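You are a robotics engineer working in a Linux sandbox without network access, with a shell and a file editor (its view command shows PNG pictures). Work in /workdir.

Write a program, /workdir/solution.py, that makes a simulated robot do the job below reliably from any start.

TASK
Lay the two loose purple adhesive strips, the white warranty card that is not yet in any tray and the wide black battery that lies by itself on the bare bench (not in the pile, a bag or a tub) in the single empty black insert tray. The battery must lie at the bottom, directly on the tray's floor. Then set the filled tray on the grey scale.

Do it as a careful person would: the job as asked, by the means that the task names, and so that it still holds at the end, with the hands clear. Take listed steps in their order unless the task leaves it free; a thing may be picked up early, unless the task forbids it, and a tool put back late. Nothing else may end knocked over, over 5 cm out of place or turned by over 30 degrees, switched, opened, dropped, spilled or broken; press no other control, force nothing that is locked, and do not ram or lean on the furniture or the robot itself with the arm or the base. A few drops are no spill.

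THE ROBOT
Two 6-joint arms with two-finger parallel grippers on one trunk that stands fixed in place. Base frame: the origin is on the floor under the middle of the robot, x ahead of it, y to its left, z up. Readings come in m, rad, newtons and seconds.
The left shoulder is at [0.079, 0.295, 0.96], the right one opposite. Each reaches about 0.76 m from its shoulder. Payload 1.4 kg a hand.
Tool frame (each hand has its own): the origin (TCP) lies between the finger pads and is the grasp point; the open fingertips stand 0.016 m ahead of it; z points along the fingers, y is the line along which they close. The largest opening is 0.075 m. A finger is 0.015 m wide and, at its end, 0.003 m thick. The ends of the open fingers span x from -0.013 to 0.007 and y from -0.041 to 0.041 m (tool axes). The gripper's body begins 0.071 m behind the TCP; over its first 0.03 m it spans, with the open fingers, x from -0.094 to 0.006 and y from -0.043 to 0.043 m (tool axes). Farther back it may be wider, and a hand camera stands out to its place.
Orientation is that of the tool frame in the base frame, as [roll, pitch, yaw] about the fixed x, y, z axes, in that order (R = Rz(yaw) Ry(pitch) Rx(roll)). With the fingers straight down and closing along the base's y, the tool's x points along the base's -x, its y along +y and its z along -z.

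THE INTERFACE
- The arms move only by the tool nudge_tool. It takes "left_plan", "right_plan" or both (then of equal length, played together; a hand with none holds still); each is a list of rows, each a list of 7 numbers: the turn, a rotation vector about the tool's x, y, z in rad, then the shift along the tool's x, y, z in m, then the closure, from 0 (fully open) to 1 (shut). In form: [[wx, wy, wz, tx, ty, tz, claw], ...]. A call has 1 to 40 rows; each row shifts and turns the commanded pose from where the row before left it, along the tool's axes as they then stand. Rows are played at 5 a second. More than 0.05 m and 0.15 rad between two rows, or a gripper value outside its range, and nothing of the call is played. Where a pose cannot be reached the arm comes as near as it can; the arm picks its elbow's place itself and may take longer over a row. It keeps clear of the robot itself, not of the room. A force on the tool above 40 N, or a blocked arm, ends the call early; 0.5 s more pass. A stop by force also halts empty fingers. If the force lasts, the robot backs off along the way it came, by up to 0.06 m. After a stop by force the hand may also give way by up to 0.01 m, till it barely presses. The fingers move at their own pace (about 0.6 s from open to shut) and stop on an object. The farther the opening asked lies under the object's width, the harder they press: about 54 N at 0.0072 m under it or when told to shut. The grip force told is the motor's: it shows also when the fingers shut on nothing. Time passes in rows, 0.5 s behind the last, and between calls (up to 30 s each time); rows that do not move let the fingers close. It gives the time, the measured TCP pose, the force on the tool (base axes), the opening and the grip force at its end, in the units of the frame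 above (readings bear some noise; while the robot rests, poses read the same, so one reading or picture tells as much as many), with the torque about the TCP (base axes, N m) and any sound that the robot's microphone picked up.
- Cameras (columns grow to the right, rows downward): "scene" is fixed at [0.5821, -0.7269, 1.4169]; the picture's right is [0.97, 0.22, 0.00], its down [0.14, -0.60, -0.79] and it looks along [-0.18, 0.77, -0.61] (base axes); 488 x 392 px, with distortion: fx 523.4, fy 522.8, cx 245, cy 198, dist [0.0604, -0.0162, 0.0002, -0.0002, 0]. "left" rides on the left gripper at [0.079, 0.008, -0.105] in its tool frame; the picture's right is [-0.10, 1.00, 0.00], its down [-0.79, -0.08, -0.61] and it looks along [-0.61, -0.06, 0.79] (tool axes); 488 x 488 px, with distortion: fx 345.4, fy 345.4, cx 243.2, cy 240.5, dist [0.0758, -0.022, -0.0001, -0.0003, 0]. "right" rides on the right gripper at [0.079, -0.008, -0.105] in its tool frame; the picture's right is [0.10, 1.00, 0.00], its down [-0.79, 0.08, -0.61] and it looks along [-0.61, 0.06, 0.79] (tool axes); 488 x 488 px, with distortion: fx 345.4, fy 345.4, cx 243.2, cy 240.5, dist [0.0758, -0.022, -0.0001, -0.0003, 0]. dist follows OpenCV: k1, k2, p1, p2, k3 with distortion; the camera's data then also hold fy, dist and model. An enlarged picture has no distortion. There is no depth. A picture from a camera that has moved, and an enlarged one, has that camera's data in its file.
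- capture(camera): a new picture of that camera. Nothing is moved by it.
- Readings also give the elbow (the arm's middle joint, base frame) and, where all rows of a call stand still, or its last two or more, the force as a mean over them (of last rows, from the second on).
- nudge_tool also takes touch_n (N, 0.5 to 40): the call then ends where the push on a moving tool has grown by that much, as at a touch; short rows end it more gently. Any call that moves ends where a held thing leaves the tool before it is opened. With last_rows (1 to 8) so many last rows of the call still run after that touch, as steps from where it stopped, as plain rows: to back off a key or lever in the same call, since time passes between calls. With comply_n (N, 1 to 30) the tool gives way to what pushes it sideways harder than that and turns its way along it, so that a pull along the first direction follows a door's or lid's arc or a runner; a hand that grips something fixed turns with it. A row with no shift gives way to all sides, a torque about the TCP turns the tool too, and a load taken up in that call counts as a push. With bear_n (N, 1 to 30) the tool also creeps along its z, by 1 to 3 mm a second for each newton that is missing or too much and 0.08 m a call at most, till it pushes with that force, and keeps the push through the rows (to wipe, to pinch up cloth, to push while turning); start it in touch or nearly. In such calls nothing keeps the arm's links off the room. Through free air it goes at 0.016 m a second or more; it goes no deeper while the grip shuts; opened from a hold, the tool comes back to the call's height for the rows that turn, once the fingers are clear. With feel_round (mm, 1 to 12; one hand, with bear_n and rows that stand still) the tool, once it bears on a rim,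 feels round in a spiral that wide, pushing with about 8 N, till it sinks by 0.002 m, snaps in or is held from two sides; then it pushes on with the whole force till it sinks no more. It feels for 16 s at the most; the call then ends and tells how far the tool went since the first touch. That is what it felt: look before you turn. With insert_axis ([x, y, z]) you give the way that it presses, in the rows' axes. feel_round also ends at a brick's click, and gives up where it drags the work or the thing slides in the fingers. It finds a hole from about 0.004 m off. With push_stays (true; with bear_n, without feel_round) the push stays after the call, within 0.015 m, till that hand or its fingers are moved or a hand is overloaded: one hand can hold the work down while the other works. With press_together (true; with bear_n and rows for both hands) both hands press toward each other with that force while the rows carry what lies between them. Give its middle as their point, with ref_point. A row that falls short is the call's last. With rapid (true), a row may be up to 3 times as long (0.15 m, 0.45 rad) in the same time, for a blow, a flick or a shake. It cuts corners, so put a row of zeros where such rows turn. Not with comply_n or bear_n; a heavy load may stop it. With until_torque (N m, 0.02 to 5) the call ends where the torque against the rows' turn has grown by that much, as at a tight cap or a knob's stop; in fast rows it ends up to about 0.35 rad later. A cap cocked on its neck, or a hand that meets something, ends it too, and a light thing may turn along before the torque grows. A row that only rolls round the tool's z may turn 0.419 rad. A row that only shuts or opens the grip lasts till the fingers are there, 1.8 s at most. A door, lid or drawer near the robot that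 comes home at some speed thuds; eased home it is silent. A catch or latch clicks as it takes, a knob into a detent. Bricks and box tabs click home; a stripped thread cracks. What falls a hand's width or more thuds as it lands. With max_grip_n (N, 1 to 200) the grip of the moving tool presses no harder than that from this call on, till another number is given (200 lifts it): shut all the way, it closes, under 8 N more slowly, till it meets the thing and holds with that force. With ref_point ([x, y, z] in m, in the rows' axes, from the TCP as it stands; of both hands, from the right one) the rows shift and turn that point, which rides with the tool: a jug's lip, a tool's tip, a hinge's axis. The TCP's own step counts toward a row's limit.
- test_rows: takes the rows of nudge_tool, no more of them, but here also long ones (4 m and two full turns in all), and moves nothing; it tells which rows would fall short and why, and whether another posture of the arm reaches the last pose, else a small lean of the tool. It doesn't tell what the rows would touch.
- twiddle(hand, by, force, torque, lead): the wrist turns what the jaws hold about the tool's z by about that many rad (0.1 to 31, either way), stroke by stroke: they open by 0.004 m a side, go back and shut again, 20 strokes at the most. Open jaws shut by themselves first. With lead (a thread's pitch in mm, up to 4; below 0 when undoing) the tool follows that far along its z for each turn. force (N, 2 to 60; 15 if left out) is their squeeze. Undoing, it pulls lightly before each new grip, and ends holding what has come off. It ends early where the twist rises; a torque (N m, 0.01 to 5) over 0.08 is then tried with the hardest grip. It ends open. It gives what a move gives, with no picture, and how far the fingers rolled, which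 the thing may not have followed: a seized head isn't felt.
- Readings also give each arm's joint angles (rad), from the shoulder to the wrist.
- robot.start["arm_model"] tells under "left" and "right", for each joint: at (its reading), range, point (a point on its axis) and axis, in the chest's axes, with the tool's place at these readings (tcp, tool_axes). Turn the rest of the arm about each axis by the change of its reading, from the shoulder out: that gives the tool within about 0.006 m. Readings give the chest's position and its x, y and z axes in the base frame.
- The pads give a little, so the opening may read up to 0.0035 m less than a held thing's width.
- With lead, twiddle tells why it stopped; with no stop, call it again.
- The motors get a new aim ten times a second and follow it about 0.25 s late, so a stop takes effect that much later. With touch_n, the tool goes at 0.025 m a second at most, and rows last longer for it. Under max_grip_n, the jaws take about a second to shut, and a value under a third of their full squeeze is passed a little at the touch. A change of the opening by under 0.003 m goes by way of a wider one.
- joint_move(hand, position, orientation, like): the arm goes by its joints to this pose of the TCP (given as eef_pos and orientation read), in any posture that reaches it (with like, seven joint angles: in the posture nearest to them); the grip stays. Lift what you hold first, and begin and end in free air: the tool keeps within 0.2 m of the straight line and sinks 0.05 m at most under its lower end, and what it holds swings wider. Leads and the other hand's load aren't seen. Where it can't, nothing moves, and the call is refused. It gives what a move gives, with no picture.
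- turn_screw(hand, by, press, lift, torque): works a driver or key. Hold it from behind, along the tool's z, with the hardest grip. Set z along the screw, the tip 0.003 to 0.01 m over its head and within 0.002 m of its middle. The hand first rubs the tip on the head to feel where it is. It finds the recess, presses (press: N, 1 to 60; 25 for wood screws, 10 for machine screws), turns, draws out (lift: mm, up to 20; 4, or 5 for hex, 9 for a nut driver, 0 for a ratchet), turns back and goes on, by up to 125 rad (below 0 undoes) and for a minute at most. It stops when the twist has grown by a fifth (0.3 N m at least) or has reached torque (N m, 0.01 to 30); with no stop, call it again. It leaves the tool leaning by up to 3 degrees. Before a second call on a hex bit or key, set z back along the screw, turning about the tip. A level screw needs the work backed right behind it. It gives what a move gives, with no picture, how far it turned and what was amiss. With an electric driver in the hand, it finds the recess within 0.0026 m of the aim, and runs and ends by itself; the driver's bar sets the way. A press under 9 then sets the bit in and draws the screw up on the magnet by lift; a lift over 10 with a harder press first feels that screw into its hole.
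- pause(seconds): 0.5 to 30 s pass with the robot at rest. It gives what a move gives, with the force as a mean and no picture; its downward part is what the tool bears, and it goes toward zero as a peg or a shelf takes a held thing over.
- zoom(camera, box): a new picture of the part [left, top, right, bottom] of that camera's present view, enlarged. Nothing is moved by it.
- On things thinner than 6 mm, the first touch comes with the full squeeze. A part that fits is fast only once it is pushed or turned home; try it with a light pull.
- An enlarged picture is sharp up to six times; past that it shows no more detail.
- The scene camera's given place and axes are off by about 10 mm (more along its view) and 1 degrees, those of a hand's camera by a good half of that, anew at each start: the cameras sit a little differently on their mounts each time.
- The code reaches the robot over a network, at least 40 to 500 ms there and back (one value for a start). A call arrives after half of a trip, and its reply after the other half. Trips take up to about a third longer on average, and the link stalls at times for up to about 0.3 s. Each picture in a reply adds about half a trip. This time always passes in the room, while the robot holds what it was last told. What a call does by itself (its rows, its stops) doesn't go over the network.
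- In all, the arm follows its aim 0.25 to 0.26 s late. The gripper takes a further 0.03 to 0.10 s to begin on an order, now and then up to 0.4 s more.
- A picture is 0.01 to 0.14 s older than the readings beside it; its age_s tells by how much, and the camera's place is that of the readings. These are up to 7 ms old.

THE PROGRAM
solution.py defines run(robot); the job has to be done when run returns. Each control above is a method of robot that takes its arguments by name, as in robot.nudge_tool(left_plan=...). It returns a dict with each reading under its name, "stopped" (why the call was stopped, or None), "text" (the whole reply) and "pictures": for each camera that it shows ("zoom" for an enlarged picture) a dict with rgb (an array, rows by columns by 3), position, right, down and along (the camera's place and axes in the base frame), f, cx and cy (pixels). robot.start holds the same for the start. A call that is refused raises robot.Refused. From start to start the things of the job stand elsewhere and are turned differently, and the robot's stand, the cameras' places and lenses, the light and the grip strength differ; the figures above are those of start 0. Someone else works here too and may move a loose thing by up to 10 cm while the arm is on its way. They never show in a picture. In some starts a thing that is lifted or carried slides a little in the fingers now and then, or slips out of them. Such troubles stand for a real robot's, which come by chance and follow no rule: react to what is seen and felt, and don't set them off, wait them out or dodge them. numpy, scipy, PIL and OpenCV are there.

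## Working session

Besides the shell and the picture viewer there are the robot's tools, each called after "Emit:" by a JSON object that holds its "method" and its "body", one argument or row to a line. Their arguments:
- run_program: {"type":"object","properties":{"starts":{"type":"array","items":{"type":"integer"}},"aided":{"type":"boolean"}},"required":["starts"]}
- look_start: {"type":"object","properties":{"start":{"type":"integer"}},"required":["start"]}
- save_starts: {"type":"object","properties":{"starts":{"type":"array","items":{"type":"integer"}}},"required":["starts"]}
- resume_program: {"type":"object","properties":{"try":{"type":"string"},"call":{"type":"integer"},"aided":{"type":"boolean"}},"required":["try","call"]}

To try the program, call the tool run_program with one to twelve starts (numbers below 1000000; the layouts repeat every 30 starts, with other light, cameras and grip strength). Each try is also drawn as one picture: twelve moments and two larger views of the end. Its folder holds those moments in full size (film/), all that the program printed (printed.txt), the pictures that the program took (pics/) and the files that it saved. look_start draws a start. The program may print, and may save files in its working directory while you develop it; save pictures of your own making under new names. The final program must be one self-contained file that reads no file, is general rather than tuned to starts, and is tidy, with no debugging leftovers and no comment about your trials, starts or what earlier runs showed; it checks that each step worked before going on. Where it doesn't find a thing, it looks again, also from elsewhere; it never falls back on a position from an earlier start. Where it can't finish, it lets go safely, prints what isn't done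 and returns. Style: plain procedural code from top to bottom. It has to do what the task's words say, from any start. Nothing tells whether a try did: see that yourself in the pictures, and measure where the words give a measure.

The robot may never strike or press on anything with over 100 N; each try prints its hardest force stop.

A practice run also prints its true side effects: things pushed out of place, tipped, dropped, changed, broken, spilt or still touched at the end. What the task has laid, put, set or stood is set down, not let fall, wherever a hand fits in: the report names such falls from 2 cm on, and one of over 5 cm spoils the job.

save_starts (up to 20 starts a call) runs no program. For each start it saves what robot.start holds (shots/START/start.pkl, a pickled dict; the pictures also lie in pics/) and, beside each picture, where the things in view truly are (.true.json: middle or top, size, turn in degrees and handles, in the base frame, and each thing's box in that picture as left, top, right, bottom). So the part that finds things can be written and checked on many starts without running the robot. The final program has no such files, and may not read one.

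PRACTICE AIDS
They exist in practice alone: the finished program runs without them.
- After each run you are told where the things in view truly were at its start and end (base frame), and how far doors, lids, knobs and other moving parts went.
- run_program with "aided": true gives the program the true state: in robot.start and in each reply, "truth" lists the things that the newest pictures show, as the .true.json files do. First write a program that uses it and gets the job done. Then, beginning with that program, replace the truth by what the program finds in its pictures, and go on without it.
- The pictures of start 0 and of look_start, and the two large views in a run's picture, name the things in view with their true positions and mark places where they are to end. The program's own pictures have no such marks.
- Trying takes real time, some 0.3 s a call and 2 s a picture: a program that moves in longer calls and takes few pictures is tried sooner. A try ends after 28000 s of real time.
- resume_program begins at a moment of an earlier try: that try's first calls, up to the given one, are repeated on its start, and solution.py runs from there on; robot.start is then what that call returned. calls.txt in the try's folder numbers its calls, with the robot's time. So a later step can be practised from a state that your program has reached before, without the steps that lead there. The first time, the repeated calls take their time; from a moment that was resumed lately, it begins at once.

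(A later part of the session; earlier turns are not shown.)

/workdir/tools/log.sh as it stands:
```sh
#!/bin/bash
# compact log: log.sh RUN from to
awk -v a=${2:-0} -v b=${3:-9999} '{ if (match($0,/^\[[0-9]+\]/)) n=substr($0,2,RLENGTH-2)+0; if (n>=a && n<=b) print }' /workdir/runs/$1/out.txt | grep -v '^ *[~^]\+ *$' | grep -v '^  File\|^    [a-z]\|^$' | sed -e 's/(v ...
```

Emit:
{"method": "run_program", "body": {
  "starts": [30,31,32,33,34,35,36,37,38,39,40,41],
  "aided": true
}}

```text
start 30: the program ran to its end; ended at 675 s after 347 calls; force stops 0; side effects: none; picture: runs/039_start30/film.png
truly, at the start (base frame, m): wide battery middle [0.481, -0.057, 0.762], turned -45.0 degrees; insert top [0.359, 0.079, 0.762], turned -45.0 degrees; adhesive strip middle [0.534, 0.11, 0.76], its own corners [[0.503, 0.104, 0.76], [0.522, 0.08, 0.76], [0.565, 0.116, 0.76], [0.546, 0.139, 0.76]], 100% lying open; adhesive strip middle [0.569, 0.081, 0.76], its own corners [[0.54, 0.07, 0.76], [0.562, 0.05, 0.76], [0.599, 0.093, 0.76], [0.576, 0.112, 0.76]], 100% lying open; warranty card middle [0.488, 0.163, 0.76], its own corners [[0.44, 0.156, 0.76], [0.489, 0.114, 0.76], [0.536, 0.17, 0.76], [0.487, 0.211, 0.76]], 100% lying open; insert tray middle [0.361, 0.078, 0.767], turned -45.0 degrees; check scale middle [0.574, -0.218, 0.769], turned -52.0 degrees; check scale tare button middle [0.557, -0.297, 0.779], slid to -0.0 (shut 0.0, open 0.002); returns tub middle [0.661, 0.011, 0.785], turned -45.0 degrees; phone battery middle [0.645, 0.027, 0.765], turned 45.0 degrees; phone battery middle [0.677, -0.006, 0.765], turned 46.0 degrees; phone battery middle [0.566, 0.37, 0.821], turned -173.0 degrees; phone battery middle [0.568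, 0.37, 0.816], turned -170.0 degrees; phone battery middle [0.567, 0.366, 0.807], turned -165.0 degrees; phone battery middle [0.569, 0.369, 0.812], turned -169.0 degrees; phone battery middle [0.571, 0.367, 0.803], turned -164.0 degrees
truly, at the end (base frame, m): wide battery middle [0.452, -0.087, 0.764], turned -173.0 degrees; insert top [0.452, -0.089, 0.762], turned -174.0 degrees; adhesive strip middle [0.471, -0.08, 0.767], its own corners [[0.481, -0.05, 0.767], [0.451, -0.055, 0.767], [0.46, -0.11, 0.767], [0.49, -0.106, 0.767]], 100% lying open; adhesive strip middle [0.438, -0.087, 0.767], its own corners [[0.427, -0.117, 0.768], [0.457, -0.113, 0.767], [0.448, -0.057, 0.767], [0.418, -0.062, 0.767]], 100% lying open; warranty card middle [0.458, -0.09, 0.767], its own corners [[0.503, -0.108, 0.766], [0.481, -0.048, 0.766], [0.414, -0.072, 0.766], [0.435, -0.132, 0.766]], 100% lying open; insert tray middle [0.45, -0.089, 0.767], turned -174.0 degrees; check scale middle [0.574, -0.218, 0.769], turned -52.0 degrees; phone battery middle [0.566, 0.37, 0.821], turned -173.0 degrees; phone battery middle [0.573, 0.403, 0.825], turned -89.0 degrees; phone battery middle [0.568, 0.37, 0.816], turned -170.0 degrees; phone battery middle [0.569, 0.369, 0.812], turned -169.0 degrees; phone battery middle [0.567, 0.366, 0.807], turned -165.0 degrees; phone battery middle [0.571, 0.367, 0.803], turned -164.0 degrees; phone battery middle [0.571, 0.367, 0.798], turned -163.0 degrees; phone battery middle [0.571, 0.363, 0.794], turned -156.0 degrees; phone battery middle [0.571, 0.361, 0.789], turned -157.0 degrees
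truly, parts that move: check scale tare button slides from 0 (shut) to 2 (open) mm: -0 at the start, -0 to -0 on the way, -0 at the end
Stopped: the way to the scale is blocked. Not done: tray on the scale.

start 31: the program ran to its end; ended at 373 s after 248 calls; force stops 0; side effects: none; picture: runs/039_start31/film.png
truly, at the start (base frame, m): wide battery middle [0.481, -0.056, 0.762], turned -45.0 degrees; insert top [0.359, 0.079, 0.762], turned -45.0 degrees; adhesive strip middle [0.534, 0.11, 0.76], its own corners [[0.503, 0.104, 0.76], [0.522, 0.081, 0.76], [0.565, 0.116, 0.76], [0.546, 0.139, 0.76]], 100% lying open; adhesive strip middle [0.569, 0.082, 0.76], its own corners [[0.54, 0.07, 0.76], [0.562, 0.051, 0.76], [0.599, 0.093, 0.76], [0.576, 0.113, 0.76]], 100% lying open; warranty card middle [0.488, 0.163, 0.76], its own corners [[0.44, 0.156, 0.76], [0.489, 0.115, 0.76], [0.535, 0.17, 0.76], [0.486, 0.211, 0.76]], 100% lying open; insert tray middle [0.361, 0.078, 0.767], turned -45.0 degrees; check scale middle [0.552, -0.223, 0.769], turned 38.0 degrees; phone battery middle [0.566, 0.37, 0.821], turned -173.0 degrees; phone battery middle [0.568, 0.37, 0.816], turned -170.0 degrees; phone battery middle [0.567, 0.366, 0.807], turned -165.0 degrees; phone battery middle [0.569, 0.369, 0.812], turned -169.0 degrees; phone battery middle [0.571, 0.367, 0.803], turned -164.0 degrees; phone battery middle [0.571, 0.363, 0.794], turned -156.0 degrees; phone battery middle [0.571, 0.367, 0.798], turned -163.0 degrees; phone battery middle [0.571, 0.361, 0.789], turned -157.0 degrees; phone battery middle [0.571, 0.359, 0.785], turned -157.0 degrees
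truly, at the end (base frame, m): wide battery middle [0.561, -0.217, 0.782], turned -101.0 degrees; insert top [0.562, -0.215, 0.78], turned -102.0 degrees; adhesive strip middle [0.555, -0.229, 0.785], its own corners [[0.53, -0.209, 0.785], [0.525, -0.239, 0.785], [0.58, -0.248, 0.785], [0.585, -0.219, 0.785]], 100% lying open; adhesive strip middle [0.562, -0.197, 0.785], its own corners [[0.537, -0.178, 0.785], [0.531, -0.207, 0.785], [0.586, -0.217, 0.785], [0.592, -0.187, 0.785]], 100% lying open; warranty card middle [0.559, -0.213, 0.785], its own corners [[0.598, -0.184, 0.785], [0.535, -0.171, 0.784], [0.52, -0.241, 0.785], [0.583, -0.254, 0.785]], 100% lying open; insert tray middle [0.562, -0.217, 0.785], turned -102.0 degrees; check scale middle [0.552, -0.223, 0.769], turned 38.0 degrees; front filled anti-static bag middle [0.237, 0.634, 0.764]; short battery middle [0.567, 0.421, 0.821], turned -81.0 degrees; phone battery middle [0.573, 0.403, 0.825], turned -89.0 degrees; phone battery middle [0.566, 0.37, 0.821], turned -173.0 degrees; short battery middle [0.564, 0.419, 0.807], turned -75.0 degrees; phone battery middle [0.568, 0.37, 0.816], turned -170.0 degrees; phone battery middle [0.569, 0.369, 0.812], turned -169.0 degrees; phone battery middle [0.567, 0.366, 0.807], turned -165.0 degrees; insert tray middle [0.448, 0.651, 0.807], turned -49.0 degrees
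truly, parts that move: check scale tare button slides from 0 (shut) to 2 (open) mm: -0 at the start, -0 to -0 on the way, -0 at the end
The filled tray stands on the scale.

start 32: the program ran to its end; ended at 510 s after 303 calls; force stops 0; side effects: none; picture: runs/039_start32/film.png
truly, at the start (base frame, m): wide battery middle [0.445, -0.021, 0.762], turned -45.0 degrees; insert top [0.324, 0.115, 0.762], turned -45.0 degrees; adhesive strip middle [0.499, 0.145, 0.76], its own corners [[0.467, 0.139, 0.76], [0.486, 0.116, 0.76], [0.53, 0.151, 0.76], [0.511, 0.174, 0.76]], 100% lying open; adhesive strip middle [0.534, 0.117, 0.76], its own corners [[0.504, 0.105, 0.76], [0.527, 0.086, 0.76], [0.564, 0.128, 0.76], [0.541, 0.148, 0.76]], 100% lying open; warranty card middle [0.453, 0.198, 0.76], its own corners [[0.405, 0.191, 0.76], [0.454, 0.15, 0.76], [0.5, 0.205, 0.76], [0.451, 0.246, 0.76]], 100% lying open; insert tray middle [0.325, 0.113, 0.767], turned -45.0 degrees; check scale middle [0.583, -0.255, 0.769], turned -61.0 degrees; check scale tare button middle [0.553, -0.33, 0.779], slid to -0.0 (shut 0.0, open 0.002); phone battery middle [0.531, 0.405, 0.821], turned -173.0 degrees; phone battery middle [0.532, 0.401, 0.807], turned -165.0 degrees; phone battery middle [0.533, 0.406, 0.816], turned -170.0 degrees; phone battery middle [0.533, 0.405, 0.812], turned -169.0 degrees; phone battery middle [0.536, 0.403, 0.803], turned -164.0 degrees; phone battery middle [0.535, 0.398, 0.794], turned -156.0 degrees; phone battery middle [0.536, 0.396, 0.789], turned -157.0 degrees; phone battery middle [0.536, 0.402, 0.798], turned -163.0 degrees
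truly, at the end (base frame, m): wide battery middle [0.582, -0.24, 0.782], turned -31.0 degrees; insert top [0.582, -0.25, 0.78], turned -30.0 degrees; adhesive strip middle [0.562, -0.24, 0.785], its own corners [[0.535, -0.256, 0.785], [0.561, -0.271, 0.785], [0.589, -0.223, 0.785], [0.563, -0.208, 0.785]], 100% lying open; adhesive strip middle [0.596, -0.26, 0.785], its own corners [[0.569, -0.277, 0.785], [0.595, -0.292, 0.785], [0.623, -0.243, 0.785], [0.597, -0.228, 0.785]], 100% lying open; warranty card middle [0.579, -0.25, 0.784], its own corners [[0.565, -0.204, 0.784], [0.532, -0.258, 0.784], [0.593, -0.296, 0.784], [0.626, -0.242, 0.784]], 100% lying open; insert tray middle [0.584, -0.251, 0.785], turned -30.0 degrees; check scale middle [0.583, -0.255, 0.769], turned -61.0 degrees; phone battery middle [0.531, 0.405, 0.821], turned -173.0 degrees; phone battery middle [0.533, 0.406, 0.816], turned -170.0 degrees; phone battery middle [0.533, 0.405, 0.812], turned -169.0 degrees; phone battery middle [0.532, 0.401, 0.807], turned -165.0 degrees; phone battery middle [0.536, 0.403, 0.803], turned -164.0 degrees; phone battery middle [0.536, 0.402, 0.798], turned -163.0 degrees; phone battery middle [0.535, 0.398, 0.794], turned -156.0 degrees; phone battery middle [0.536, 0.396, 0.789], turned -157.0 degrees; phone battery middle [0.536, 0.394, 0.785], turned -157.0 degrees
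truly, parts that move: check scale tare button slides from 0 (shut) to 2 (open) mm: -0 at the start, -0 to -0 on the way, -0 at the end
The filled tray stands on the scale.

start 33: the program ran to its end; ended at 439 s after 253 calls; force stops 0; side effects: none; picture: runs/039_start33/film.png
truly, at the start (base frame, m): wide battery middle [0.516, -0.092, 0.762], turned -45.0 degrees; insert top [0.395, 0.044, 0.762], turned -45.0 degrees; adhesive strip middle [0.569, 0.074, 0.76], its own corners [[0.538, 0.068, 0.76], [0.557, 0.045, 0.76], [0.6, 0.08, 0.76], [0.582, 0.104, 0.76]], 100% lying open; adhesive strip middle [0.605, 0.046, 0.76], its own corners [[0.575, 0.035, 0.76], [0.598, 0.015, 0.76], [0.634, 0.057, 0.76], [0.612, 0.077, 0.76]], 100% lying open; warranty card middle [0.523, 0.127, 0.76], its own corners [[0.476, 0.12, 0.76], [0.525, 0.079, 0.76], [0.571, 0.134, 0.76], [0.522, 0.175, 0.76]], 100% lying open; insert tray middle [0.396, 0.042, 0.767], turned -45.0 degrees; check scale middle [0.599, -0.251, 0.769], turned -43.0 degrees; check scale tare button middle [0.594, -0.332, 0.779], slid to -0.0 (shut 0.0, open 0.002); phone battery middle [0.601, 0.334, 0.821], turned -173.0 degrees; phone battery middle [0.603, 0.33, 0.807], turned -165.0 degrees; phone battery middle [0.604, 0.335, 0.816], turned -170.0 degrees; phone battery middle [0.604, 0.334, 0.812], turned -169.0 degrees; phone battery middle [0.68, -0.008, 0.765], turned 45.0 degrees; phone battery middle [0.606, 0.332, 0.803], turned -164.0 degrees; phone battery middle [0.606, 0.327, 0.794], turned -156.0 degrees; returns tub middle [0.697, -0.025, 0.785], turned -45.0 degrees
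truly, at the end (base frame, m): wide battery middle [0.597, -0.251, 0.782], turned -14.0 degrees; insert top [0.597, -0.252, 0.78], turned -15.0 degrees; adhesive strip middle [0.575, -0.246, 0.785], its own corners [[0.554, -0.27, 0.785], [0.583, -0.277, 0.785], [0.596, -0.222, 0.785], [0.567, -0.215, 0.785]], 100% lying open; adhesive strip middle [0.607, -0.256, 0.785], its own corners [[0.583, -0.277, 0.785], [0.612, -0.287, 0.785], [0.63, -0.234, 0.785], [0.602, -0.224, 0.785]], 100% lying open; warranty card middle [0.593, -0.25, 0.784], its own corners [[0.569, -0.209, 0.784], [0.549, -0.269, 0.784], [0.617, -0.292, 0.784], [0.637, -0.231, 0.785]], 100% lying open; insert tray middle [0.599, -0.252, 0.785], turned -15.0 degrees; check scale middle [0.599, -0.251, 0.769], turned -43.0 degrees; front filled anti-static bag middle [0.272, 0.599, 0.764]; adhesive strip middle [0.441, 0.646, 0.803], its own corners [[0.411, 0.635, 0.803], [0.433, 0.615, 0.803], [0.47, 0.658, 0.803], [0.448, 0.677, 0.803]], 100% lying open; insert tray middle [0.483, 0.616, 0.807], turned -49.0 degrees; insert tray middle [0.484, 0.614, 0.794], turned -50.0 degrees; warranty card middle [0.485, 0.625, 0.803], its own corners [[0.485, 0.673, 0.803], [0.438, 0.63, 0.803], [0.486, 0.577, 0.803], [0.533, 0.619, 0.803]], 100% lying open; insert tray middle [0.482, 0.612, 0.78], turned -49.0 degrees; insert tray middle [0.483, 0.61, 0.767], turned -50.0 degrees; phone battery middle [0.608, 0.368, 0.825], turned -89.0 degrees; phone battery middle [0.601, 0.334, 0.821], turned -173.0 degrees
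truly, parts that move: check scale tare button slides from 0 (shut) to 2 (open) mm: -0 at the start, -0 to -0 on the way, -0 at the end
The filled tray stands on the scale.

start 34: the program ran to its end; ended at 540 s after 294 calls; force stops 0; side effects: none; picture: runs/039_start34/film.png
truly, at the start (base frame, m): wide battery middle [0.516, -0.021, 0.762], turned -45.0 degrees; insert top [0.395, 0.115, 0.762], turned -45.0 degrees; adhesive strip middle [0.569, 0.145, 0.76], its own corners [[0.538, 0.139, 0.76], [0.557, 0.116, 0.76], [0.6, 0.151, 0.76], [0.582, 0.174, 0.76]], 100% lying open; adhesive strip middle [0.605, 0.117, 0.76], its own corners [[0.575, 0.105, 0.76], [0.598, 0.086, 0.76], [0.634, 0.128, 0.76], [0.612, 0.148, 0.76]], 100% lying open; warranty card middle [0.523, 0.198, 0.76], its own corners [[0.476, 0.191, 0.76], [0.525, 0.15, 0.76], [0.571, 0.205, 0.76], [0.522, 0.246, 0.76]], 100% lying open; insert tray middle [0.396, 0.113, 0.767], turned -45.0 degrees; check scale middle [0.593, -0.206, 0.769], turned 138.0 degrees; phone battery middle [0.601, 0.405, 0.821], turned -173.0 degrees; phone battery middle [0.604, 0.406, 0.816], turned -170.0 degrees; phone battery middle [0.603, 0.401, 0.807], turned -165.0 degrees; phone battery middle [0.604, 0.405, 0.812], turned -169.0 degrees; phone battery middle [0.606, 0.403, 0.803], turned -164.0 degrees; phone battery middle [0.606, 0.398, 0.794], turned -156.0 degrees; phone battery middle [0.607, 0.402, 0.798], turned -163.0 degrees; phone battery middle [0.607, 0.396, 0.789], turned -157.0 degrees; phone battery middle [0.607, 0.394, 0.785], turned -157.0 degrees
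truly, at the end (base frame, m): wide battery middle [0.584, -0.205, 0.782], turned -11.0 degrees; insert top [0.586, -0.204, 0.78], turned -12.0 degrees; adhesive strip middle [0.602, -0.209, 0.785], its own corners [[0.611, -0.239, 0.785], [0.581, -0.233, 0.785], [0.593, -0.178, 0.785], [0.622, -0.185, 0.785]], 100% lying open; adhesive strip middle [0.57, -0.203, 0.785], its own corners [[0.549, -0.227, 0.785], [0.579, -0.233, 0.785], [0.591, -0.179, 0.785], [0.561, -0.172, 0.785]], 100% lying open; warranty card middle [0.587, -0.21, 0.785], its own corners [[0.561, -0.169, 0.784], [0.543, -0.231, 0.784], [0.612, -0.251, 0.784], [0.63, -0.19, 0.784]], 100% lying open; insert tray middle [0.588, -0.204, 0.785], turned -12.0 degrees; check scale middle [0.593, -0.206, 0.769], turned 137.0 degrees; front filled anti-static bag middle [0.272, 0.67, 0.764]; phone battery middle [0.601, 0.405, 0.821], turned -173.0 degrees; phone battery middle [0.604, 0.406, 0.816], turned -170.0 degrees; short battery middle [0.603, 0.456, 0.821], turned -81.0 degrees; phone battery middle [0.608, 0.438, 0.825], turned -89.0 degrees; phone battery middle [0.604, 0.405, 0.812], turned -169.0 degrees; phone battery middle [0.603, 0.401, 0.807], turned -165.0 degrees; phone battery middle [0.606, 0.403, 0.803], turned -164.0 degrees; phone battery middle [0.607, 0.402, 0.798], turned -163.0 degrees
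truly, parts that move: check scale tare button slides from 0 (shut) to 2 (open) mm: -0 at the start, -0 to -0 on the way, -0 at the end
The filled tray stands on the scale.

start 35: the program ran to its end; ended at 446 s after 230 calls; force stops 0; side effects: none; picture: runs/039_start35/film.png
truly, at the start (base frame, m): wide battery middle [0.481, -0.056, 0.762], turned -45.0 degrees; insert top [0.359, 0.079, 0.762], turned -45.0 degrees; adhesive strip middle [0.534, 0.11, 0.76], its own corners [[0.503, 0.104, 0.76], [0.522, 0.081, 0.76], [0.565, 0.116, 0.76], [0.546, 0.139, 0.76]], 100% lying open; adhesive strip middle [0.569, 0.082, 0.76], its own corners [[0.54, 0.07, 0.76], [0.562, 0.051, 0.76], [0.599, 0.093, 0.76], [0.576, 0.113, 0.76]], 100% lying open; warranty card middle [0.488, 0.163, 0.76], its own corners [[0.44, 0.156, 0.76], [0.489, 0.115, 0.76], [0.535, 0.17, 0.76], [0.486, 0.211, 0.76]], 100% lying open; insert tray middle [0.361, 0.078, 0.767], turned -45.0 degrees; check scale middle [0.616, -0.255, 0.769], turned 90.0 degrees; phone battery middle [0.566, 0.37, 0.821], turned -173.0 degrees; phone battery middle [0.568, 0.37, 0.816], turned -170.0 degrees; phone battery middle [0.567, 0.366, 0.807], turned -165.0 degrees; phone battery middle [0.569, 0.369, 0.812], turned -169.0 degrees; phone battery middle [0.571, 0.367, 0.803], turned -164.0 degrees; phone battery middle [0.571, 0.363, 0.794], turned -156.0 degrees; phone battery middle [0.571, 0.367, 0.798], turned -163.0 degrees; phone battery middle [0.571, 0.361, 0.789], turned -157.0 degrees; phone battery middle [0.571, 0.359, 0.785], turned -157.0 degrees
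truly, at the end (base frame, m): wide battery middle [0.595, -0.255, 0.782], turned -31.0 degrees; insert top [0.602, -0.256, 0.78], turned -32.0 degrees; adhesive strip middle [0.621, -0.268, 0.786], its own corners [[0.595, -0.286, 0.787], [0.622, -0.299, 0.784], [0.647, -0.249, 0.785], [0.62, -0.236, 0.786]], 100% lying open; adhesive strip middle [0.59, -0.251, 0.785], its own corners [[0.563, -0.269, 0.785], [0.59, -0.283, 0.785], [0.616, -0.233, 0.785], [0.589, -0.219, 0.785]], 100% lying open; warranty card middle [0.601, -0.258, 0.784], its own corners [[0.585, -0.212, 0.784], [0.554, -0.267, 0.784], [0.616, -0.303, 0.785], [0.648, -0.248, 0.784]], 100% lying open; insert tray middle [0.604, -0.257, 0.785], turned -32.0 degrees; check scale middle [0.616, -0.255, 0.769], turned 90.0 degrees; front filled anti-static bag middle [0.237, 0.634, 0.764]; short battery middle [0.567, 0.421, 0.821], turned -81.0 degrees; phone battery middle [0.566, 0.37, 0.821], turned -173.0 degrees; phone battery middle [0.573, 0.403, 0.825], turned -89.0 degrees; short battery middle [0.564, 0.419, 0.807], turned -75.0 degrees; phone battery middle [0.568, 0.37, 0.816], turned -170.0 degrees; phone battery middle [0.569, 0.369, 0.812], turned -169.0 degrees; phone battery middle [0.567, 0.366, 0.807], turned -165.0 degrees; phone battery middle [0.571, 0.367, 0.803], turned -164.0 degrees
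truly, parts that move: check scale tare button slides from 0 (shut) to 2 (open) mm: -0 at the start, -0 to -0 on the way, -0 at the end
The filled tray stands on the scale.

start 36: the program ran to its end; ended at 539 s after 339 calls; force stops 0; side effects: none; picture: runs/039_start36/film.png
truly, at the start (base frame, m): wide battery middle [0.445, -0.021, 0.762], turned -45.0 degrees; insert top [0.324, 0.115, 0.762], turned -45.0 degrees; adhesive strip middle [0.499, 0.145, 0.76], its own corners [[0.467, 0.139, 0.76], [0.486, 0.116, 0.76], [0.53, 0.151, 0.76], [0.511, 0.174, 0.76]], 100% lying open; adhesive strip middle [0.534, 0.117, 0.76], its own corners [[0.504, 0.105, 0.76], [0.527, 0.086, 0.76], [0.564, 0.128, 0.76], [0.541, 0.148, 0.76]], 100% lying open; warranty card middle [0.453, 0.198, 0.76], its own corners [[0.405, 0.191, 0.76], [0.454, 0.15, 0.76], [0.5, 0.205, 0.76], [0.451, 0.246, 0.76]], 100% lying open; insert tray middle [0.325, 0.113, 0.767], turned -45.0 degrees; check scale middle [0.542, -0.192, 0.769], turned 23.0 degrees; phone battery middle [0.531, 0.405, 0.821], turned -173.0 degrees; check scale tare button middle [0.614, -0.229, 0.779], slid to -0.0 (shut 0.0, open 0.002); phone battery middle [0.533, 0.406, 0.816], turned -170.0 degrees; phone battery middle [0.532, 0.401, 0.807], turned -165.0 degrees; phone battery middle [0.533, 0.405, 0.812], turned -169.0 degrees; phone battery middle [0.536, 0.403, 0.803], turned -164.0 degrees; phone battery middle [0.535, 0.398, 0.794], turned -156.0 degrees; phone battery middle [0.536, 0.402, 0.798], turned -163.0 degrees; phone battery middle [0.536, 0.396, 0.789], turned -157.0 degrees
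truly, at the end (base frame, m): wide battery middle [0.519, -0.122, 0.782], turned -136.0 degrees; insert top [0.518, -0.117, 0.78], turned -135.0 degrees; adhesive strip middle [0.509, -0.146, 0.785], its own corners [[0.497, -0.116, 0.785], [0.477, -0.139, 0.785], [0.52, -0.175, 0.785], [0.54, -0.152, 0.785]], 100% lying open; adhesive strip middle [0.529, -0.122, 0.785], its own corners [[0.517, -0.092, 0.785], [0.498, -0.115, 0.785], [0.54, -0.152, 0.785], [0.56, -0.129, 0.785]], 100% lying open; warranty card middle [0.519, -0.131, 0.784], its own corners [[0.567, -0.128, 0.784], [0.522, -0.083, 0.785], [0.471, -0.134, 0.785], [0.517, -0.179, 0.784]], 100% lying open; insert tray middle [0.516, -0.118, 0.785], turned -135.0 degrees; check scale middle [0.513, -0.119, 0.769], turned 29.0 degrees; phone battery middle [0.531, 0.405, 0.821], turned -173.0 degrees; phone battery middle [0.537, 0.438, 0.825], turned -89.0 degrees; phone battery middle [0.533, 0.406, 0.816], turned -170.0 degrees; phone battery middle [0.533, 0.405, 0.812], turned -169.0 degrees; phone battery middle [0.532, 0.401, 0.807], turned -165.0 degrees; phone battery middle [0.536, 0.403, 0.803], turned -164.0 degrees; phone battery middle [0.536, 0.402, 0.798], turned -163.0 degrees; phone battery middle [0.535, 0.398, 0.794], turned -156.0 degrees; phone battery middle [0.536, 0.396, 0.789], turned -157.0 degrees
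truly, parts that move: check scale tare button slides from 0 (shut) to 2 (open) mm: -0 at the start, -0 to -0 on the way, -0 at the end
The filled tray stands on the scale.

start 37: the program ran to its end; ended at 417 s after 234 calls; force stops 0; side effects: none; picture: runs/039_start37/film.png
truly, at the start (base frame, m): wide battery middle [0.445, -0.021, 0.762], turned -45.0 degrees; insert top [0.324, 0.115, 0.762], turned -45.0 degrees; adhesive strip middle [0.498, 0.145, 0.76], its own corners [[0.467, 0.139, 0.76], [0.486, 0.116, 0.76], [0.53, 0.151, 0.76], [0.511, 0.174, 0.76]], 100% lying open; adhesive strip middle [0.534, 0.117, 0.76], its own corners [[0.504, 0.106, 0.76], [0.527, 0.086, 0.76], [0.564, 0.128, 0.76], [0.541, 0.148, 0.76]], 100% lying open; warranty card middle [0.452, 0.198, 0.76], its own corners [[0.405, 0.191, 0.76], [0.454, 0.15, 0.76], [0.5, 0.205, 0.76], [0.451, 0.246, 0.76]], 100% lying open; insert tray middle [0.325, 0.113, 0.767], turned -45.0 degrees; check scale middle [0.569, -0.184, 0.769], turned 101.0 degrees; phone battery middle [0.532, 0.401, 0.807], turned -165.0 degrees; phone battery middle [0.533, 0.405, 0.812], turned -169.0 degrees; phone battery middle [0.535, 0.398, 0.794], turned -156.0 degrees; phone battery middle [0.537, 0.439, 0.825], turned -89.0 degrees; phone battery middle [0.535, 0.393, 0.776], turned -151.0 degrees; short battery middle [0.532, 0.456, 0.821], turned -81.0 degrees; short battery middle [0.528, 0.454, 0.807], turned -75.0 degrees; short battery middle [0.534, 0.457, 0.816], turned -81.0 degrees; short battery middle [0.532, 0.455, 0.803], turned -74.0 degrees
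truly, at the end (base frame, m): wide battery middle [0.561, -0.187, 0.782], turned -43.0 degrees; insert top [0.567, -0.19, 0.78], turned -43.0 degrees; adhesive strip middle [0.575, -0.2, 0.785], its own corners [[0.545, -0.209, 0.785], [0.567, -0.23, 0.785], [0.606, -0.19, 0.785], [0.584, -0.169, 0.785]], 100% lying open; adhesive strip middle [0.549, -0.175, 0.785], its own corners [[0.518, -0.183, 0.785], [0.538, -0.205, 0.785], [0.58, -0.167, 0.785], [0.559, -0.145, 0.785]], 100% lying open; warranty card middle [0.558, -0.189, 0.785], its own corners [[0.552, -0.141, 0.785], [0.51, -0.189, 0.784], [0.563, -0.237, 0.784], [0.606, -0.189, 0.785]], 100% lying open; insert tray middle [0.569, -0.192, 0.785], turned -43.0 degrees; check scale middle [0.569, -0.184, 0.769], turned 101.0 degrees; phone battery middle [0.533, 0.405, 0.812], turned -169.0 degrees; phone battery middle [0.532, 0.401, 0.807], turned -165.0 degrees; phone battery middle [0.535, 0.398, 0.794], turned -156.0 degrees; phone battery middle [0.535, 0.393, 0.776], turned -151.0 degrees; black blister tray middle [0.679, 0.488, 0.98], turned -74.0 degrees; black blister tray middle [0.681, 0.487, 0.998], turned -73.0 degrees
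truly, parts that move: check scale tare button slides from 0 (shut) to 2 (open) mm: -0 at the start, -0 to -0 on the way, -0 at the end
The filled tray stands on the scale.

start 38: the program ran to its end; ended at 645 s after 336 calls; force stops 0; side effects: none; picture: runs/039_start38/film.png
truly, at the start (base frame, m): wide battery middle [0.481, -0.057, 0.762], turned -45.0 degrees; insert top [0.359, 0.079, 0.762], turned -45.0 degrees; adhesive strip middle [0.534, 0.11, 0.76], its own corners [[0.503, 0.104, 0.76], [0.522, 0.08, 0.76], [0.565, 0.116, 0.76], [0.546, 0.139, 0.76]], 100% lying open; adhesive strip middle [0.569, 0.081, 0.76], its own corners [[0.54, 0.07, 0.76], [0.562, 0.05, 0.76], [0.599, 0.093, 0.76], [0.576, 0.112, 0.76]], 100% lying open; warranty card middle [0.488, 0.163, 0.76], its own corners [[0.44, 0.156, 0.76], [0.489, 0.114, 0.76], [0.536, 0.17, 0.76], [0.487, 0.211, 0.76]], 100% lying open; insert tray middle [0.361, 0.078, 0.767], turned -45.0 degrees; check scale middle [0.617, -0.272, 0.769], turned -14.0 degrees; phone battery middle [0.566, 0.37, 0.821], turned -173.0 degrees; phone battery middle [0.568, 0.37, 0.816], turned -170.0 degrees; phone battery middle [0.567, 0.366, 0.807], turned -165.0 degrees; phone battery middle [0.569, 0.369, 0.812], turned -169.0 degrees; phone battery middle [0.571, 0.367, 0.803], turned -164.0 degrees; phone battery middle [0.571, 0.363, 0.794], turned -156.0 degrees; phone battery middle [0.571, 0.367, 0.798], turned -163.0 degrees; phone battery middle [0.571, 0.361, 0.789], turned -157.0 degrees; phone battery middle [0.571, 0.359, 0.785], turned -157.0 degrees
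truly, at the end (base frame, m): wide battery middle [0.632, -0.319, 0.782], turned 7.0 degrees; insert top [0.635, -0.319, 0.78], turned 8.0 degrees; adhesive strip middle [0.59, -0.313, 0.785], its own corners [[0.587, -0.345, 0.785], [0.615, -0.334, 0.785], [0.594, -0.282, 0.785], [0.566, -0.293, 0.785]], 100% lying open; adhesive strip middle [0.623, -0.307, 0.785], its own corners [[0.616, -0.338, 0.785], [0.645, -0.33, 0.785], [0.63, -0.276, 0.785], [0.601, -0.284, 0.785]], 100% lying open; warranty card middle [0.613, -0.313, 0.784], its own corners [[0.574, -0.286, 0.784], [0.582, -0.349, 0.784], [0.653, -0.34, 0.785], [0.645, -0.277, 0.784]], 100% lying open; insert tray middle [0.637, -0.319, 0.785], turned 8.0 degrees; check scale middle [0.661, -0.321, 0.769], turned -14.0 degrees; front filled anti-static bag middle [0.237, 0.634, 0.764]; phone battery middle [0.566, 0.37, 0.821], turned -173.0 degrees; phone battery middle [0.573, 0.403, 0.825], turned -89.0 degrees; phone battery middle [0.568, 0.37, 0.816], turned -170.0 degrees; phone battery middle [0.569, 0.369, 0.812], turned -169.0 degrees; phone battery middle [0.567, 0.366, 0.807], turned -165.0 degrees; phone battery middle [0.571, 0.367, 0.803], turned -164.0 degrees; phone battery middle [0.571, 0.367, 0.798], turned -163.0 degrees; phone battery middle [0.571, 0.363, 0.794], turned -156.0 degrees
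truly, parts that move: check scale tare button slides from 0 (shut) to 2 (open) mm: -0 at the start, -0 to -0 on the way, -0 at the end
The filled tray stands on the scale.

start 39: the program ran to its end; ended at 421 s after 248 calls; force stops 0; side effects: none; picture: runs/039_start39/film.png
truly, at the start (base frame, m): wide battery middle [0.481, -0.057, 0.762], turned -45.0 degrees; insert top [0.359, 0.079, 0.762], turned -45.0 degrees; adhesive strip middle [0.534, 0.11, 0.76], its own corners [[0.503, 0.104, 0.76], [0.522, 0.08, 0.76], [0.565, 0.116, 0.76], [0.546, 0.139, 0.76]], 100% lying open; adhesive strip middle [0.569, 0.081, 0.76], its own corners [[0.54, 0.07, 0.76], [0.562, 0.05, 0.76], [0.599, 0.093, 0.76], [0.576, 0.112, 0.76]], 100% lying open; warranty card middle [0.488, 0.163, 0.76], its own corners [[0.44, 0.156, 0.76], [0.489, 0.114, 0.76], [0.536, 0.17, 0.76], [0.487, 0.211, 0.76]], 100% lying open; insert tray middle [0.361, 0.078, 0.767], turned -45.0 degrees; check scale middle [0.591, -0.262, 0.769], turned -130.0 degrees; phone battery middle [0.566, 0.37, 0.821], turned -173.0 degrees; phone battery middle [0.573, 0.403, 0.825], turned -89.0 degrees; short battery middle [0.567, 0.421, 0.821], turned -81.0 degrees; short battery middle [0.564, 0.419, 0.807], turned -75.0 degrees; short battery middle [0.57, 0.422, 0.816], turned -81.0 degrees; short battery middle [0.564, 0.416, 0.794], turned -67.0 degrees; short battery middle [0.567, 0.419, 0.803], turned -74.0 degrees; short battery middle [0.572, 0.422, 0.812], turned -80.0 degrees; short battery middle [0.566, 0.415, 0.789], turned -67.0 degrees
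truly, at the end (base frame, m): wide battery middle [0.602, -0.254, 0.782], turned -99.0 degrees; insert top [0.602, -0.251, 0.78], turned -99.0 degrees; adhesive strip middle [0.588, -0.275, 0.786], its own corners [[0.562, -0.257, 0.785], [0.559, -0.287, 0.785], [0.615, -0.293, 0.785], [0.618, -0.263, 0.785]], 100% lying open; adhesive strip middle [0.591, -0.239, 0.785], its own corners [[0.565, -0.221, 0.785], [0.562, -0.251, 0.785], [0.618, -0.257, 0.785], [0.621, -0.227, 0.785]], 100% lying open; warranty card middle [0.592, -0.254, 0.784], its own corners [[0.629, -0.224, 0.784], [0.566, -0.213, 0.784], [0.554, -0.284, 0.784], [0.617, -0.295, 0.784]], 100% lying open; insert tray middle [0.602, -0.253, 0.785], turned -99.0 degrees; check scale middle [0.591, -0.262, 0.769], turned -130.0 degrees; check scale tare button middle [0.51, -0.261, 0.779], slid to -0.0 (shut 0.0, open 0.002)
truly, parts that move: check scale tare button slides from 0 (shut) to 2 (open) mm: -0 at the start, -0 to -0 on the way, -0 at the end; long-cell contact arm turns from 0 (shut) to 108 (open) degrees: 108 at the start, 108 to 108 on the way, 108 at the end
The filled tray stands on the scale.

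start 40: the program ran to its end; ended at 416 s after 226 calls; force stops 0; side effects: none; picture: runs/039_start40/film.png
truly, at the start (base frame, m): wide battery middle [0.481, -0.056, 0.762], turned -45.0 degrees; insert top [0.359, 0.079, 0.762], turned -45.0 degrees; adhesive strip middle [0.534, 0.11, 0.76], its own corners [[0.503, 0.104, 0.76], [0.522, 0.081, 0.76], [0.565, 0.116, 0.76], [0.546, 0.139, 0.76]], 100% lying open; adhesive strip middle [0.569, 0.082, 0.76], its own corners [[0.54, 0.07, 0.76], [0.562, 0.051, 0.76], [0.599, 0.093, 0.76], [0.576, 0.113, 0.76]], 100% lying open; warranty card middle [0.488, 0.163, 0.76], its own corners [[0.44, 0.156, 0.76], [0.489, 0.115, 0.76], [0.535, 0.17, 0.76], [0.486, 0.211, 0.76]], 100% lying open; insert tray middle [0.361, 0.078, 0.767], turned -45.0 degrees; check scale middle [0.612, -0.254, 0.769], turned -111.0 degrees; check scale tare button middle [0.536, -0.281, 0.779], slid to -0.0 (shut 0.0, open 0.002); phone battery middle [0.566, 0.37, 0.821], turned -173.0 degrees; phone battery middle [0.568, 0.37, 0.816], turned -170.0 degrees; phone battery middle [0.567, 0.366, 0.807], turned -165.0 degrees; phone battery middle [0.569, 0.369, 0.812], turned -169.0 degrees; phone battery middle [0.571, 0.367, 0.803], turned -164.0 degrees; phone battery middle [0.571, 0.363, 0.794], turned -156.0 degrees; phone battery middle [0.571, 0.367, 0.798], turned -163.0 degrees; phone battery middle [0.571, 0.361, 0.789], turned -157.0 degrees
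truly, at the end (base frame, m): wide battery middle [0.612, -0.244, 0.782], turned -54.0 degrees; insert top [0.612, -0.241, 0.78], turned -55.0 degrees; adhesive strip middle [0.603, -0.239, 0.785], its own corners [[0.571, -0.242, 0.785], [0.588, -0.267, 0.785], [0.634, -0.235, 0.785], [0.618, -0.21, 0.785]], 100% lying open; adhesive strip middle [0.624, -0.262, 0.785], its own corners [[0.592, -0.266, 0.785], [0.61, -0.291, 0.785], [0.655, -0.258, 0.785], [0.638, -0.234, 0.785]], 100% lying open; warranty card middle [0.61, -0.25, 0.784], its own corners [[0.62, -0.203, 0.784], [0.565, -0.235, 0.784], [0.6, -0.297, 0.784], [0.656, -0.265, 0.784]], 100% lying open; insert tray middle [0.614, -0.243, 0.785], turned -55.0 degrees; check scale middle [0.612, -0.254, 0.769], turned -111.0 degrees; front filled anti-static bag middle [0.237, 0.634, 0.764]; short battery middle [0.567, 0.421, 0.821], turned -81.0 degrees; phone battery middle [0.566, 0.37, 0.821], turned -173.0 degrees; phone battery middle [0.573, 0.403, 0.825], turned -89.0 degrees; short battery middle [0.564, 0.419, 0.807], turned -75.0 degrees; phone battery middle [0.568, 0.37, 0.816], turned -170.0 degrees; phone battery middle [0.569, 0.369, 0.812], turned -169.0 degrees; phone battery middle [0.567, 0.366, 0.807], turned -165.0 degrees; phone battery middle [0.571, 0.367, 0.803], turned -164.0 degrees
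truly, parts that move: check scale tare button slides from 0 (shut) to 2 (open) mm: -0 at the start, -0 to -0 on the way, -0 at the end
The filled tray stands on the scale.

start 41: the program ran to its end; ended at 380 s after 224 calls; force stops 0; side effects: none; picture: runs/039_start41/film.png
truly, at the start (base frame, m): wide battery middle [0.516, -0.092, 0.762], turned -45.0 degrees; insert top [0.395, 0.044, 0.762], turned -45.0 degrees; adhesive strip middle [0.569, 0.074, 0.76], its own corners [[0.538, 0.068, 0.76], [0.557, 0.045, 0.76], [0.6, 0.08, 0.76], [0.582, 0.104, 0.76]], 100% lying open; adhesive strip middle [0.605, 0.046, 0.76], its own corners [[0.575, 0.035, 0.76], [0.598, 0.015, 0.76], [0.634, 0.057, 0.76], [0.612, 0.077, 0.76]], 100% lying open; warranty card middle [0.523, 0.127, 0.76], its own corners [[0.476, 0.12, 0.76], [0.525, 0.079, 0.76], [0.571, 0.134, 0.76], [0.522, 0.175, 0.76]], 100% lying open; insert tray middle [0.396, 0.042, 0.767], turned -45.0 degrees; check scale middle [0.651, -0.332, 0.769], turned 78.0 degrees; phone battery middle [0.68, -0.008, 0.765], turned 45.0 degrees; returns tub middle [0.697, -0.025, 0.785], turned -45.0 degrees; phone battery middle [0.601, 0.334, 0.821], turned -173.0 degrees; phone battery middle [0.604, 0.335, 0.816], turned -170.0 degrees; phone battery middle [0.603, 0.33, 0.807], turned -165.0 degrees; phone battery middle [0.604, 0.334, 0.812], turned -169.0 degrees; phone battery middle [0.606, 0.332, 0.803], turned -164.0 degrees; phone battery middle [0.606, 0.327, 0.794], turned -156.0 degrees; phone battery middle [0.607, 0.332, 0.798], turned -163.0 degrees
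truly, at the end (base frame, m): wide battery middle [0.403, 0.05, 0.764], turned -45.0 degrees; insert top [0.395, 0.044, 0.762], turned -45.0 degrees; adhesive strip middle [0.385, 0.054, 0.767], its own corners [[0.355, 0.044, 0.767], [0.376, 0.023, 0.767], [0.415, 0.063, 0.767], [0.394, 0.084, 0.767]], 100% lying open; adhesive strip middle [0.409, 0.029, 0.767], its own corners [[0.379, 0.022, 0.767], [0.398, -0.001, 0.767], [0.44, 0.036, 0.767], [0.421, 0.059, 0.767]], 100% lying open; warranty card middle [0.396, 0.046, 0.766], its own corners [[0.394, 0.094, 0.766], [0.348, 0.05, 0.766], [0.397, -0.002, 0.766], [0.444, 0.042, 0.766]], 100% lying open; insert tray middle [0.396, 0.042, 0.767], turned -45.0 degrees; check scale middle [0.651, -0.332, 0.769], turned 78.0 degrees; phone battery middle [0.601, 0.334, 0.821], turned -173.0 degrees; phone battery middle [0.604, 0.335, 0.816], turned -170.0 degrees; phone battery middle [0.604, 0.334, 0.812], turned -169.0 degrees; phone battery middle [0.603, 0.33, 0.807], turned -165.0 degrees; phone battery middle [0.606, 0.332, 0.803], turned -164.0 degrees; phone battery middle [0.607, 0.332, 0.798], turned -163.0 degrees; phone battery middle [0.606, 0.327, 0.794], turned -156.0 degrees; phone battery middle [0.607, 0.326, 0.789], turned -157.0 degrees; phone battery middle [0.607, 0.324, 0.785], turned -157.0 degrees
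truly, parts that move: check scale tare button slides from 0 (shut) to 2 (open) mm: -0 at the start, -0 to -0 on the way, -0 at the end
Stopped: the tray does not stay in the hand. Not done: tray on the scale.
```

```bash
cd /workdir && python tools/sum.py runs/039_*; ls runs/039_start30; cat tools/fin.py
```

```text
start30 B27 p.79 in1 C62 p.74 in1 S103 L in1 S143 re in1 S199 in2 T263 MISS274 w.57 onF T292 MISS330 !!Stopped: the way to the scale is blocked. Not done: tray on the  end347 | tilt 2/39 | 
start31 B10 p.72 in1 C44 p.76 in1 S81 in1 S114 in1 p- p- p- CURL174 T192 w.70 onT OK end248 | tilt 1/46 2/37 4/32 4/32 | 
start32 B10 p.72 in1 C48 L p.51 DRAG83 MISS99 p.65 DRAG105 MISS124 p.58 in0 C132 p.75 in1 S170 in1 S205 in2 T254 w.58 onT OK end303 | tilt 3/36 3/34 2/36 3/37 | card 86->105 [29,22,-9]; card 109->130 [23,16,0]; battery 155->168 [7,7,0]
start33 B14 p.73 in1 C52 p.77 in1 S96 in1 S131 re in2 T202 w.55 onT OK end253 | tilt 1/40 2/37 2/35 2/35 | 
start34 B10 p.68 in1 C41 p.74 in1 S82 in1 S117 re in1 S160 in1 p- p- p- CURL223 T241 w.53 onT OK end294 | tilt 1/42 2/40 2/36 2/36 | 
start35 B10 p.76 in1 C42 p.80 in1 S83 in1 S118 in2 T184 w.58 onT OK end230 | tilt 0/34 0/34 1/37 1/38 | 
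start36 B27 p.77 in1 C64 p.81 in1 S93 in1 S127 in2 T178 w.67 onF FETCH227 T227 w.39 w.32 w.36 onF T291 w.54 onT OK end339 | tilt 2/39 3/40 3/34 2/32 7/34 7/33 7/33 6/32 1/36 1/36 2/35 2/34 | scale 173->176 [-29,73,0]
start37 B19 p.73 in1 C55 p.66 in1 S89 in1 S122 in2 T188 w.60 onT OK end234 | tilt 2/35 3/34 5/26 5/31 | 
start38 B10 p.74 in1 C45 p.82 in1 S89 L in1 S126 in2 T175 w.70 onF FETCH229 T229 w.28 w.25 w.39 onF T292 w.62 onT OK end336 | tilt 1/34 2/29 1/38 1/38 2/35 3/36 3/37 3/33 1/43 1/41 1/39 1/37 | scale 171->173 [44,-49,0]
start39 B10 p.73 in1 C45 p.72 in1 S86 in1 S119 in2 T190 w.59 onT OK end248 | tilt 4/37 4/34 6/31 7/29 | 
start40 B10 p.74 in1 C46 p.75 in1 S87 in1 S123 in2 T170 w.52 onT OK end226 | tilt 3/37 2/41 3/32 4/37 | 
start41 B15 p.73 in1 C51 p.74 in1 S92 in1 S130 re L in2 !!Stopped: the tray does not stay in the hand. Not done: tray on t end224 | tilt  | battery 79->90 [6,6,0]
calls.txt
film
film.png
log.pkl
out.txt
pics
printed.txt
solution.py
import sys,re,time; sys.path.insert(0,'/workdir/tools')
from relook import *
def darkness(v):
    soft=cv2.GaussianBlur(v['rgb'],(0,0),0.8); level=np.median(soft[...,1][v['green']>0.9])
    return (1-v['green'])*ramp(soft.max(-1)/level,1.35,0.75)
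def walls(view, centre, heights):
    dark=darkness(view); sightings=[]
    for height in heights:
        points = grid(at_height(centre, height), 0, 0.21, 0.21, 0.002)
        px=project(view, points); free=sample(view['free'],px)
        d = (sample(dark, px)-0.4)*free
        for yaw in np.radians(np.arange(0, 180, 3)):
            tray = {"kind": "tray", "at": points[55,55], "yaw": yaw}
            distance = outside(tray, points[:111,:111])
            band, ring = np.abs(distance+0.006)<0.006, np.abs(distance-0.006)<0.005
            _,score,_,corner = cv2.minMaxLoc(cv2.matchTemplate(d.astype(np.float32), (band / band.sum() - ring / ring.sum()).astype(np.float32), cv2.TM_CCORR))
            sightings.append(dict(tray,at=at_height(points[corner[1]+55,corner[0]+55],0),score=score,raised=height))
    return max(sightings,key=lambda s:s['score'])
ims=[]
for run in sys.argv[1:]:
    txt=open(f'/workdir/runs/{run}/out.txt').read()
    n1=int(re.findall(r'\[(\d+)\] *< stands_on',txt)[0])
    h,l=restore(run,n1); sc=[t for t in l['seen'] if t['kind']=='scale'][0]; v,things=look(h,[sc],box(l['tray'],0.1,0.057,0.018,0.031)); sc=[t for t in things if t['kind']=='scale'][0]
    v=dict(v,free=hand_view(h)['free'])
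    out=[]
    t0=time.time(); r=walls(v,sc['at'],(0.007,0.016,0.025)); out.append(f"{r['score']:.2f} h{r['raised']} {((r['at']-sc['at'])[:2]*1000).round()} y{np.degrees(r['yaw']):.0f} {time.time()-t0:.1f}s")
    T={t['name']:t for t in l['truth'] if 'centre' in t and t['centre'][1]<0.4}; out.append(f"true {(np.subtract(T['insert tray']['centre'],T['check scale']['centre'])[:2]*1000).round()} y{T['insert tray']['yaw']%180:.0f}")
    ims.append(np.dstack([(darkness(v)*255).astype(np.uint8)]*3)[::2,::2])
    n2=int(re.findall(r'\[(\d+)\] *< plan_carry',txt)[0]); h,l=restore(run,n2); v=hand_view(h)
    out.append('false %.2f'%walls(v,sc['at'],(0.016,))['score'])
    n0=int(re.findall(r'\[(\d+)\] *> take_tray',txt)[-1]); h,l=restore(run,n0); v,things=look(h); t=[t for t in things if t['kind']=='tray'][0]
    r=walls(v,t['at'],(0.007,0.016,0.025)); out.append(f"bench {r['score']:.2f} h{r['raised']} {((r['at']-t['at'])[:2]*1000).round()}")
    print(run,' | '.join(out))
sheet(ims,4,'/workdir/view/m.png')
```

```bash
cd /workdir && echo ==30; tools/log.sh 039_start30 255 335 150 | grep -v "find\|TRUTH" | head -40; echo ==41; tools/log.sh 039_start41 178 200 150 | grep -v "find" | head -14
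```

```text
==30
[255] < look (<tray .352,.098 y131 s0.96 m1.00 v1.0>)) lean=[-2.9 5.6] sag=-6.9 h=147
[257] < look (<scale .583,-.216 y214 s1.05 m1.00 v1.0>)) lean=[-3. 4.1] sag=-0.4 h=156
[257] < plan_carry (1 .708 .262 [.583,-.216,.760] 1.066) 
[259] < look (<scale .576,-.208 y215 s1.05 m1.00 v0.4>)) lean=[-3.5 3.8] sag=-1.0 h=92
[261] < look (<scale .575,-.207 y215 s1.05 m0.97 v0.3>)) lean=[-3.5 3.9] sag=-1.3 h=61
[261] < try_berth ([.575,-.207,.760] <scale .575,-.207 y215 s1.05 m0.97 v0.3>) 
[263] < look (<tray .354,.096 y131 s0.99 m0.99 v1.0>)) lean=[-3.4 5.6] sag=-7.1 h=152
[263] > take_tray (right 1 .708 .262)
[266] < look (<tray .353,.109 y132 s0.99 m0.96 v0.5>)) lean=[-3.2 5.2] sag=-3.2 h=55
[269] < look (<tray .350,.109 y132 s0.99 m0.93 v0.4>)) lean=[-3.2 5.5] sag=-6.2 h=23
[274] < go False MISS tip=[.294,.176,.010] Fz=9.5 w=.0279 g=0
[274] < take_tray = None 
[282] < look ()) lean=[-3.2 4.1] sag=-3.2 h=150
[282] < by_walls ([.354,.096,.760] .080) = <tray .358,.088 y132 s0.57 m0.00 v0.0> 
[282] < survey (<tray .358,.088 y132 s0.57 m0.00 v0.0> False) 
[284] < look (<tray .353,.097 y131 s1.02 m1.00 v1.0>)) lean=[-3.5 5.7] sag=-8.0 h=159
[286] < look (<scale .581,-.216 y214 s1.04 m1.00 v0.9>)) lean=[-3. 4.1] sag=-0.4 h=154
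[286] < plan_carry (-1 .713 .175 [.581,-.216,.760] -1.586) 
[288] < look (<scale .581,-.226 y214 s1.04 m1.00 v0.5>)) lean=[-1.9 4.6] sag=-3.2 h=89
[290] < look (<scale .582,-.228 y214 s1.04 m1.00 v0.4>)) lean=[-1.7 4.7] sag=-3.0 h=61
[290] < try_berth ([.582,-.228,.760] <scale .582,-.228 y214 s1.04 m1.00 v0.4>) 
[292] < look (<tray .353,.097 y131 s1.04 m1.00 v1.0>)) lean=[-3.4 5.7] sag=-6.6 h=148
[292] > take_tray (right -1 .713 .175)
[296] < look (<tray .362,.099 y131 s1.04 m0.96 v0.6>)) lean=[-4.2 6. ] sag=-7.1 h=46
[298] < look (<tray .363,.100 y131 s1.04 m0.92 v0.5>)) lean=[-4.2 5.9] sag=-6.8 h=26
[302] < touch_down None tip=[.420,.035,.003] Fz=5.3 w=.0279 g=0
[310] < grips True tip=[.421,.034,.016] Fz=-2.5 w=.0078 g=43
[311] < grips True tip=[.419,.033,.040] Fz=-3.2 w=.0078 g=42
[311] < take_tray = .715 
[311] < turning_place [.472,-.064,.760] 
[311] > move_tray (right -1 .175 [.472,-.064,.760] .715)
[313] < grips True tip=[.446,-.008,.045] Fz=-1.6 w=.0078 g=42
[316] < grips True tip=[.475,-.048,.046] Fz=1.7 w=.0078 g=43
[317] < grips True tip=[.500,-.089,.043] Fz=-0.3 w=.0078 g=43
[318] < grips True tip=[.530,-.130,.044] Fz=-1.7 w=.0078 g=43
[318] < move_tray = True 
[319] > move_tray (right -1 .175 [.472,-.064,.760] -1.586)
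[321] < grips True tip=[.501,-.146,.045] Fz=-0.6 w=.0078 g=43
[322] < grips True tip=[.468,-.151,.043] Fz=-1.9 w=.0078 g=42
[323] < grips True tip=[.436,-.144,.045] Fz=-2.2 w=.0078 g=42
==41
[182] < lay = None 
 TRUTH batt[.403,0.05,.764] y-45 t0 stri[.385,.054,.767] stri[.409,.029,.767] card[.396,.046,.766] tray[.396,.042,.767] y-45 t0
[185] < look (<tray .397,.037 y135 s1.06 m0.91 v0.8>)) lean=[-0.6 1.4] sag=1.7 h=163
[185] < count_inside (2 None) 
[185] < load = None 
 TRUTH batt[.403,0.05,.764] y-45 t0 stri[.385,.054,.767] stri[.409,.029,.767] card[.396,.046,.766] tray[.396,.042,.767] y-45 t0
[185] > weigh ()
[191] < learn_mount None ([.066,.000,-.113] R)
[193] < look (<tray .398,.050 y135 s1.07 m0.83 v1.0>)) lean=[ 1.7 -1.7] sag=0.3 h=150
[195] < look (<tray .398,.045 y136 s1.08 m0.97 v1.0>)) lean=[-0.1 -0.2] sag=1.1 h=151
[197] < look (<scale .659,-.332 y348 s0.84 m0.96 v1.0>)) lean=[ 0.3 -1.2] sag=2.7 h=156
[197] < plan_carry (1 .799 .524 [.659,-.332,.760] .715) 
[199] < look ()) lean=[ 0.3 -1.2] sag=2.7 h=98
[199] < try_berth (None None) 
```

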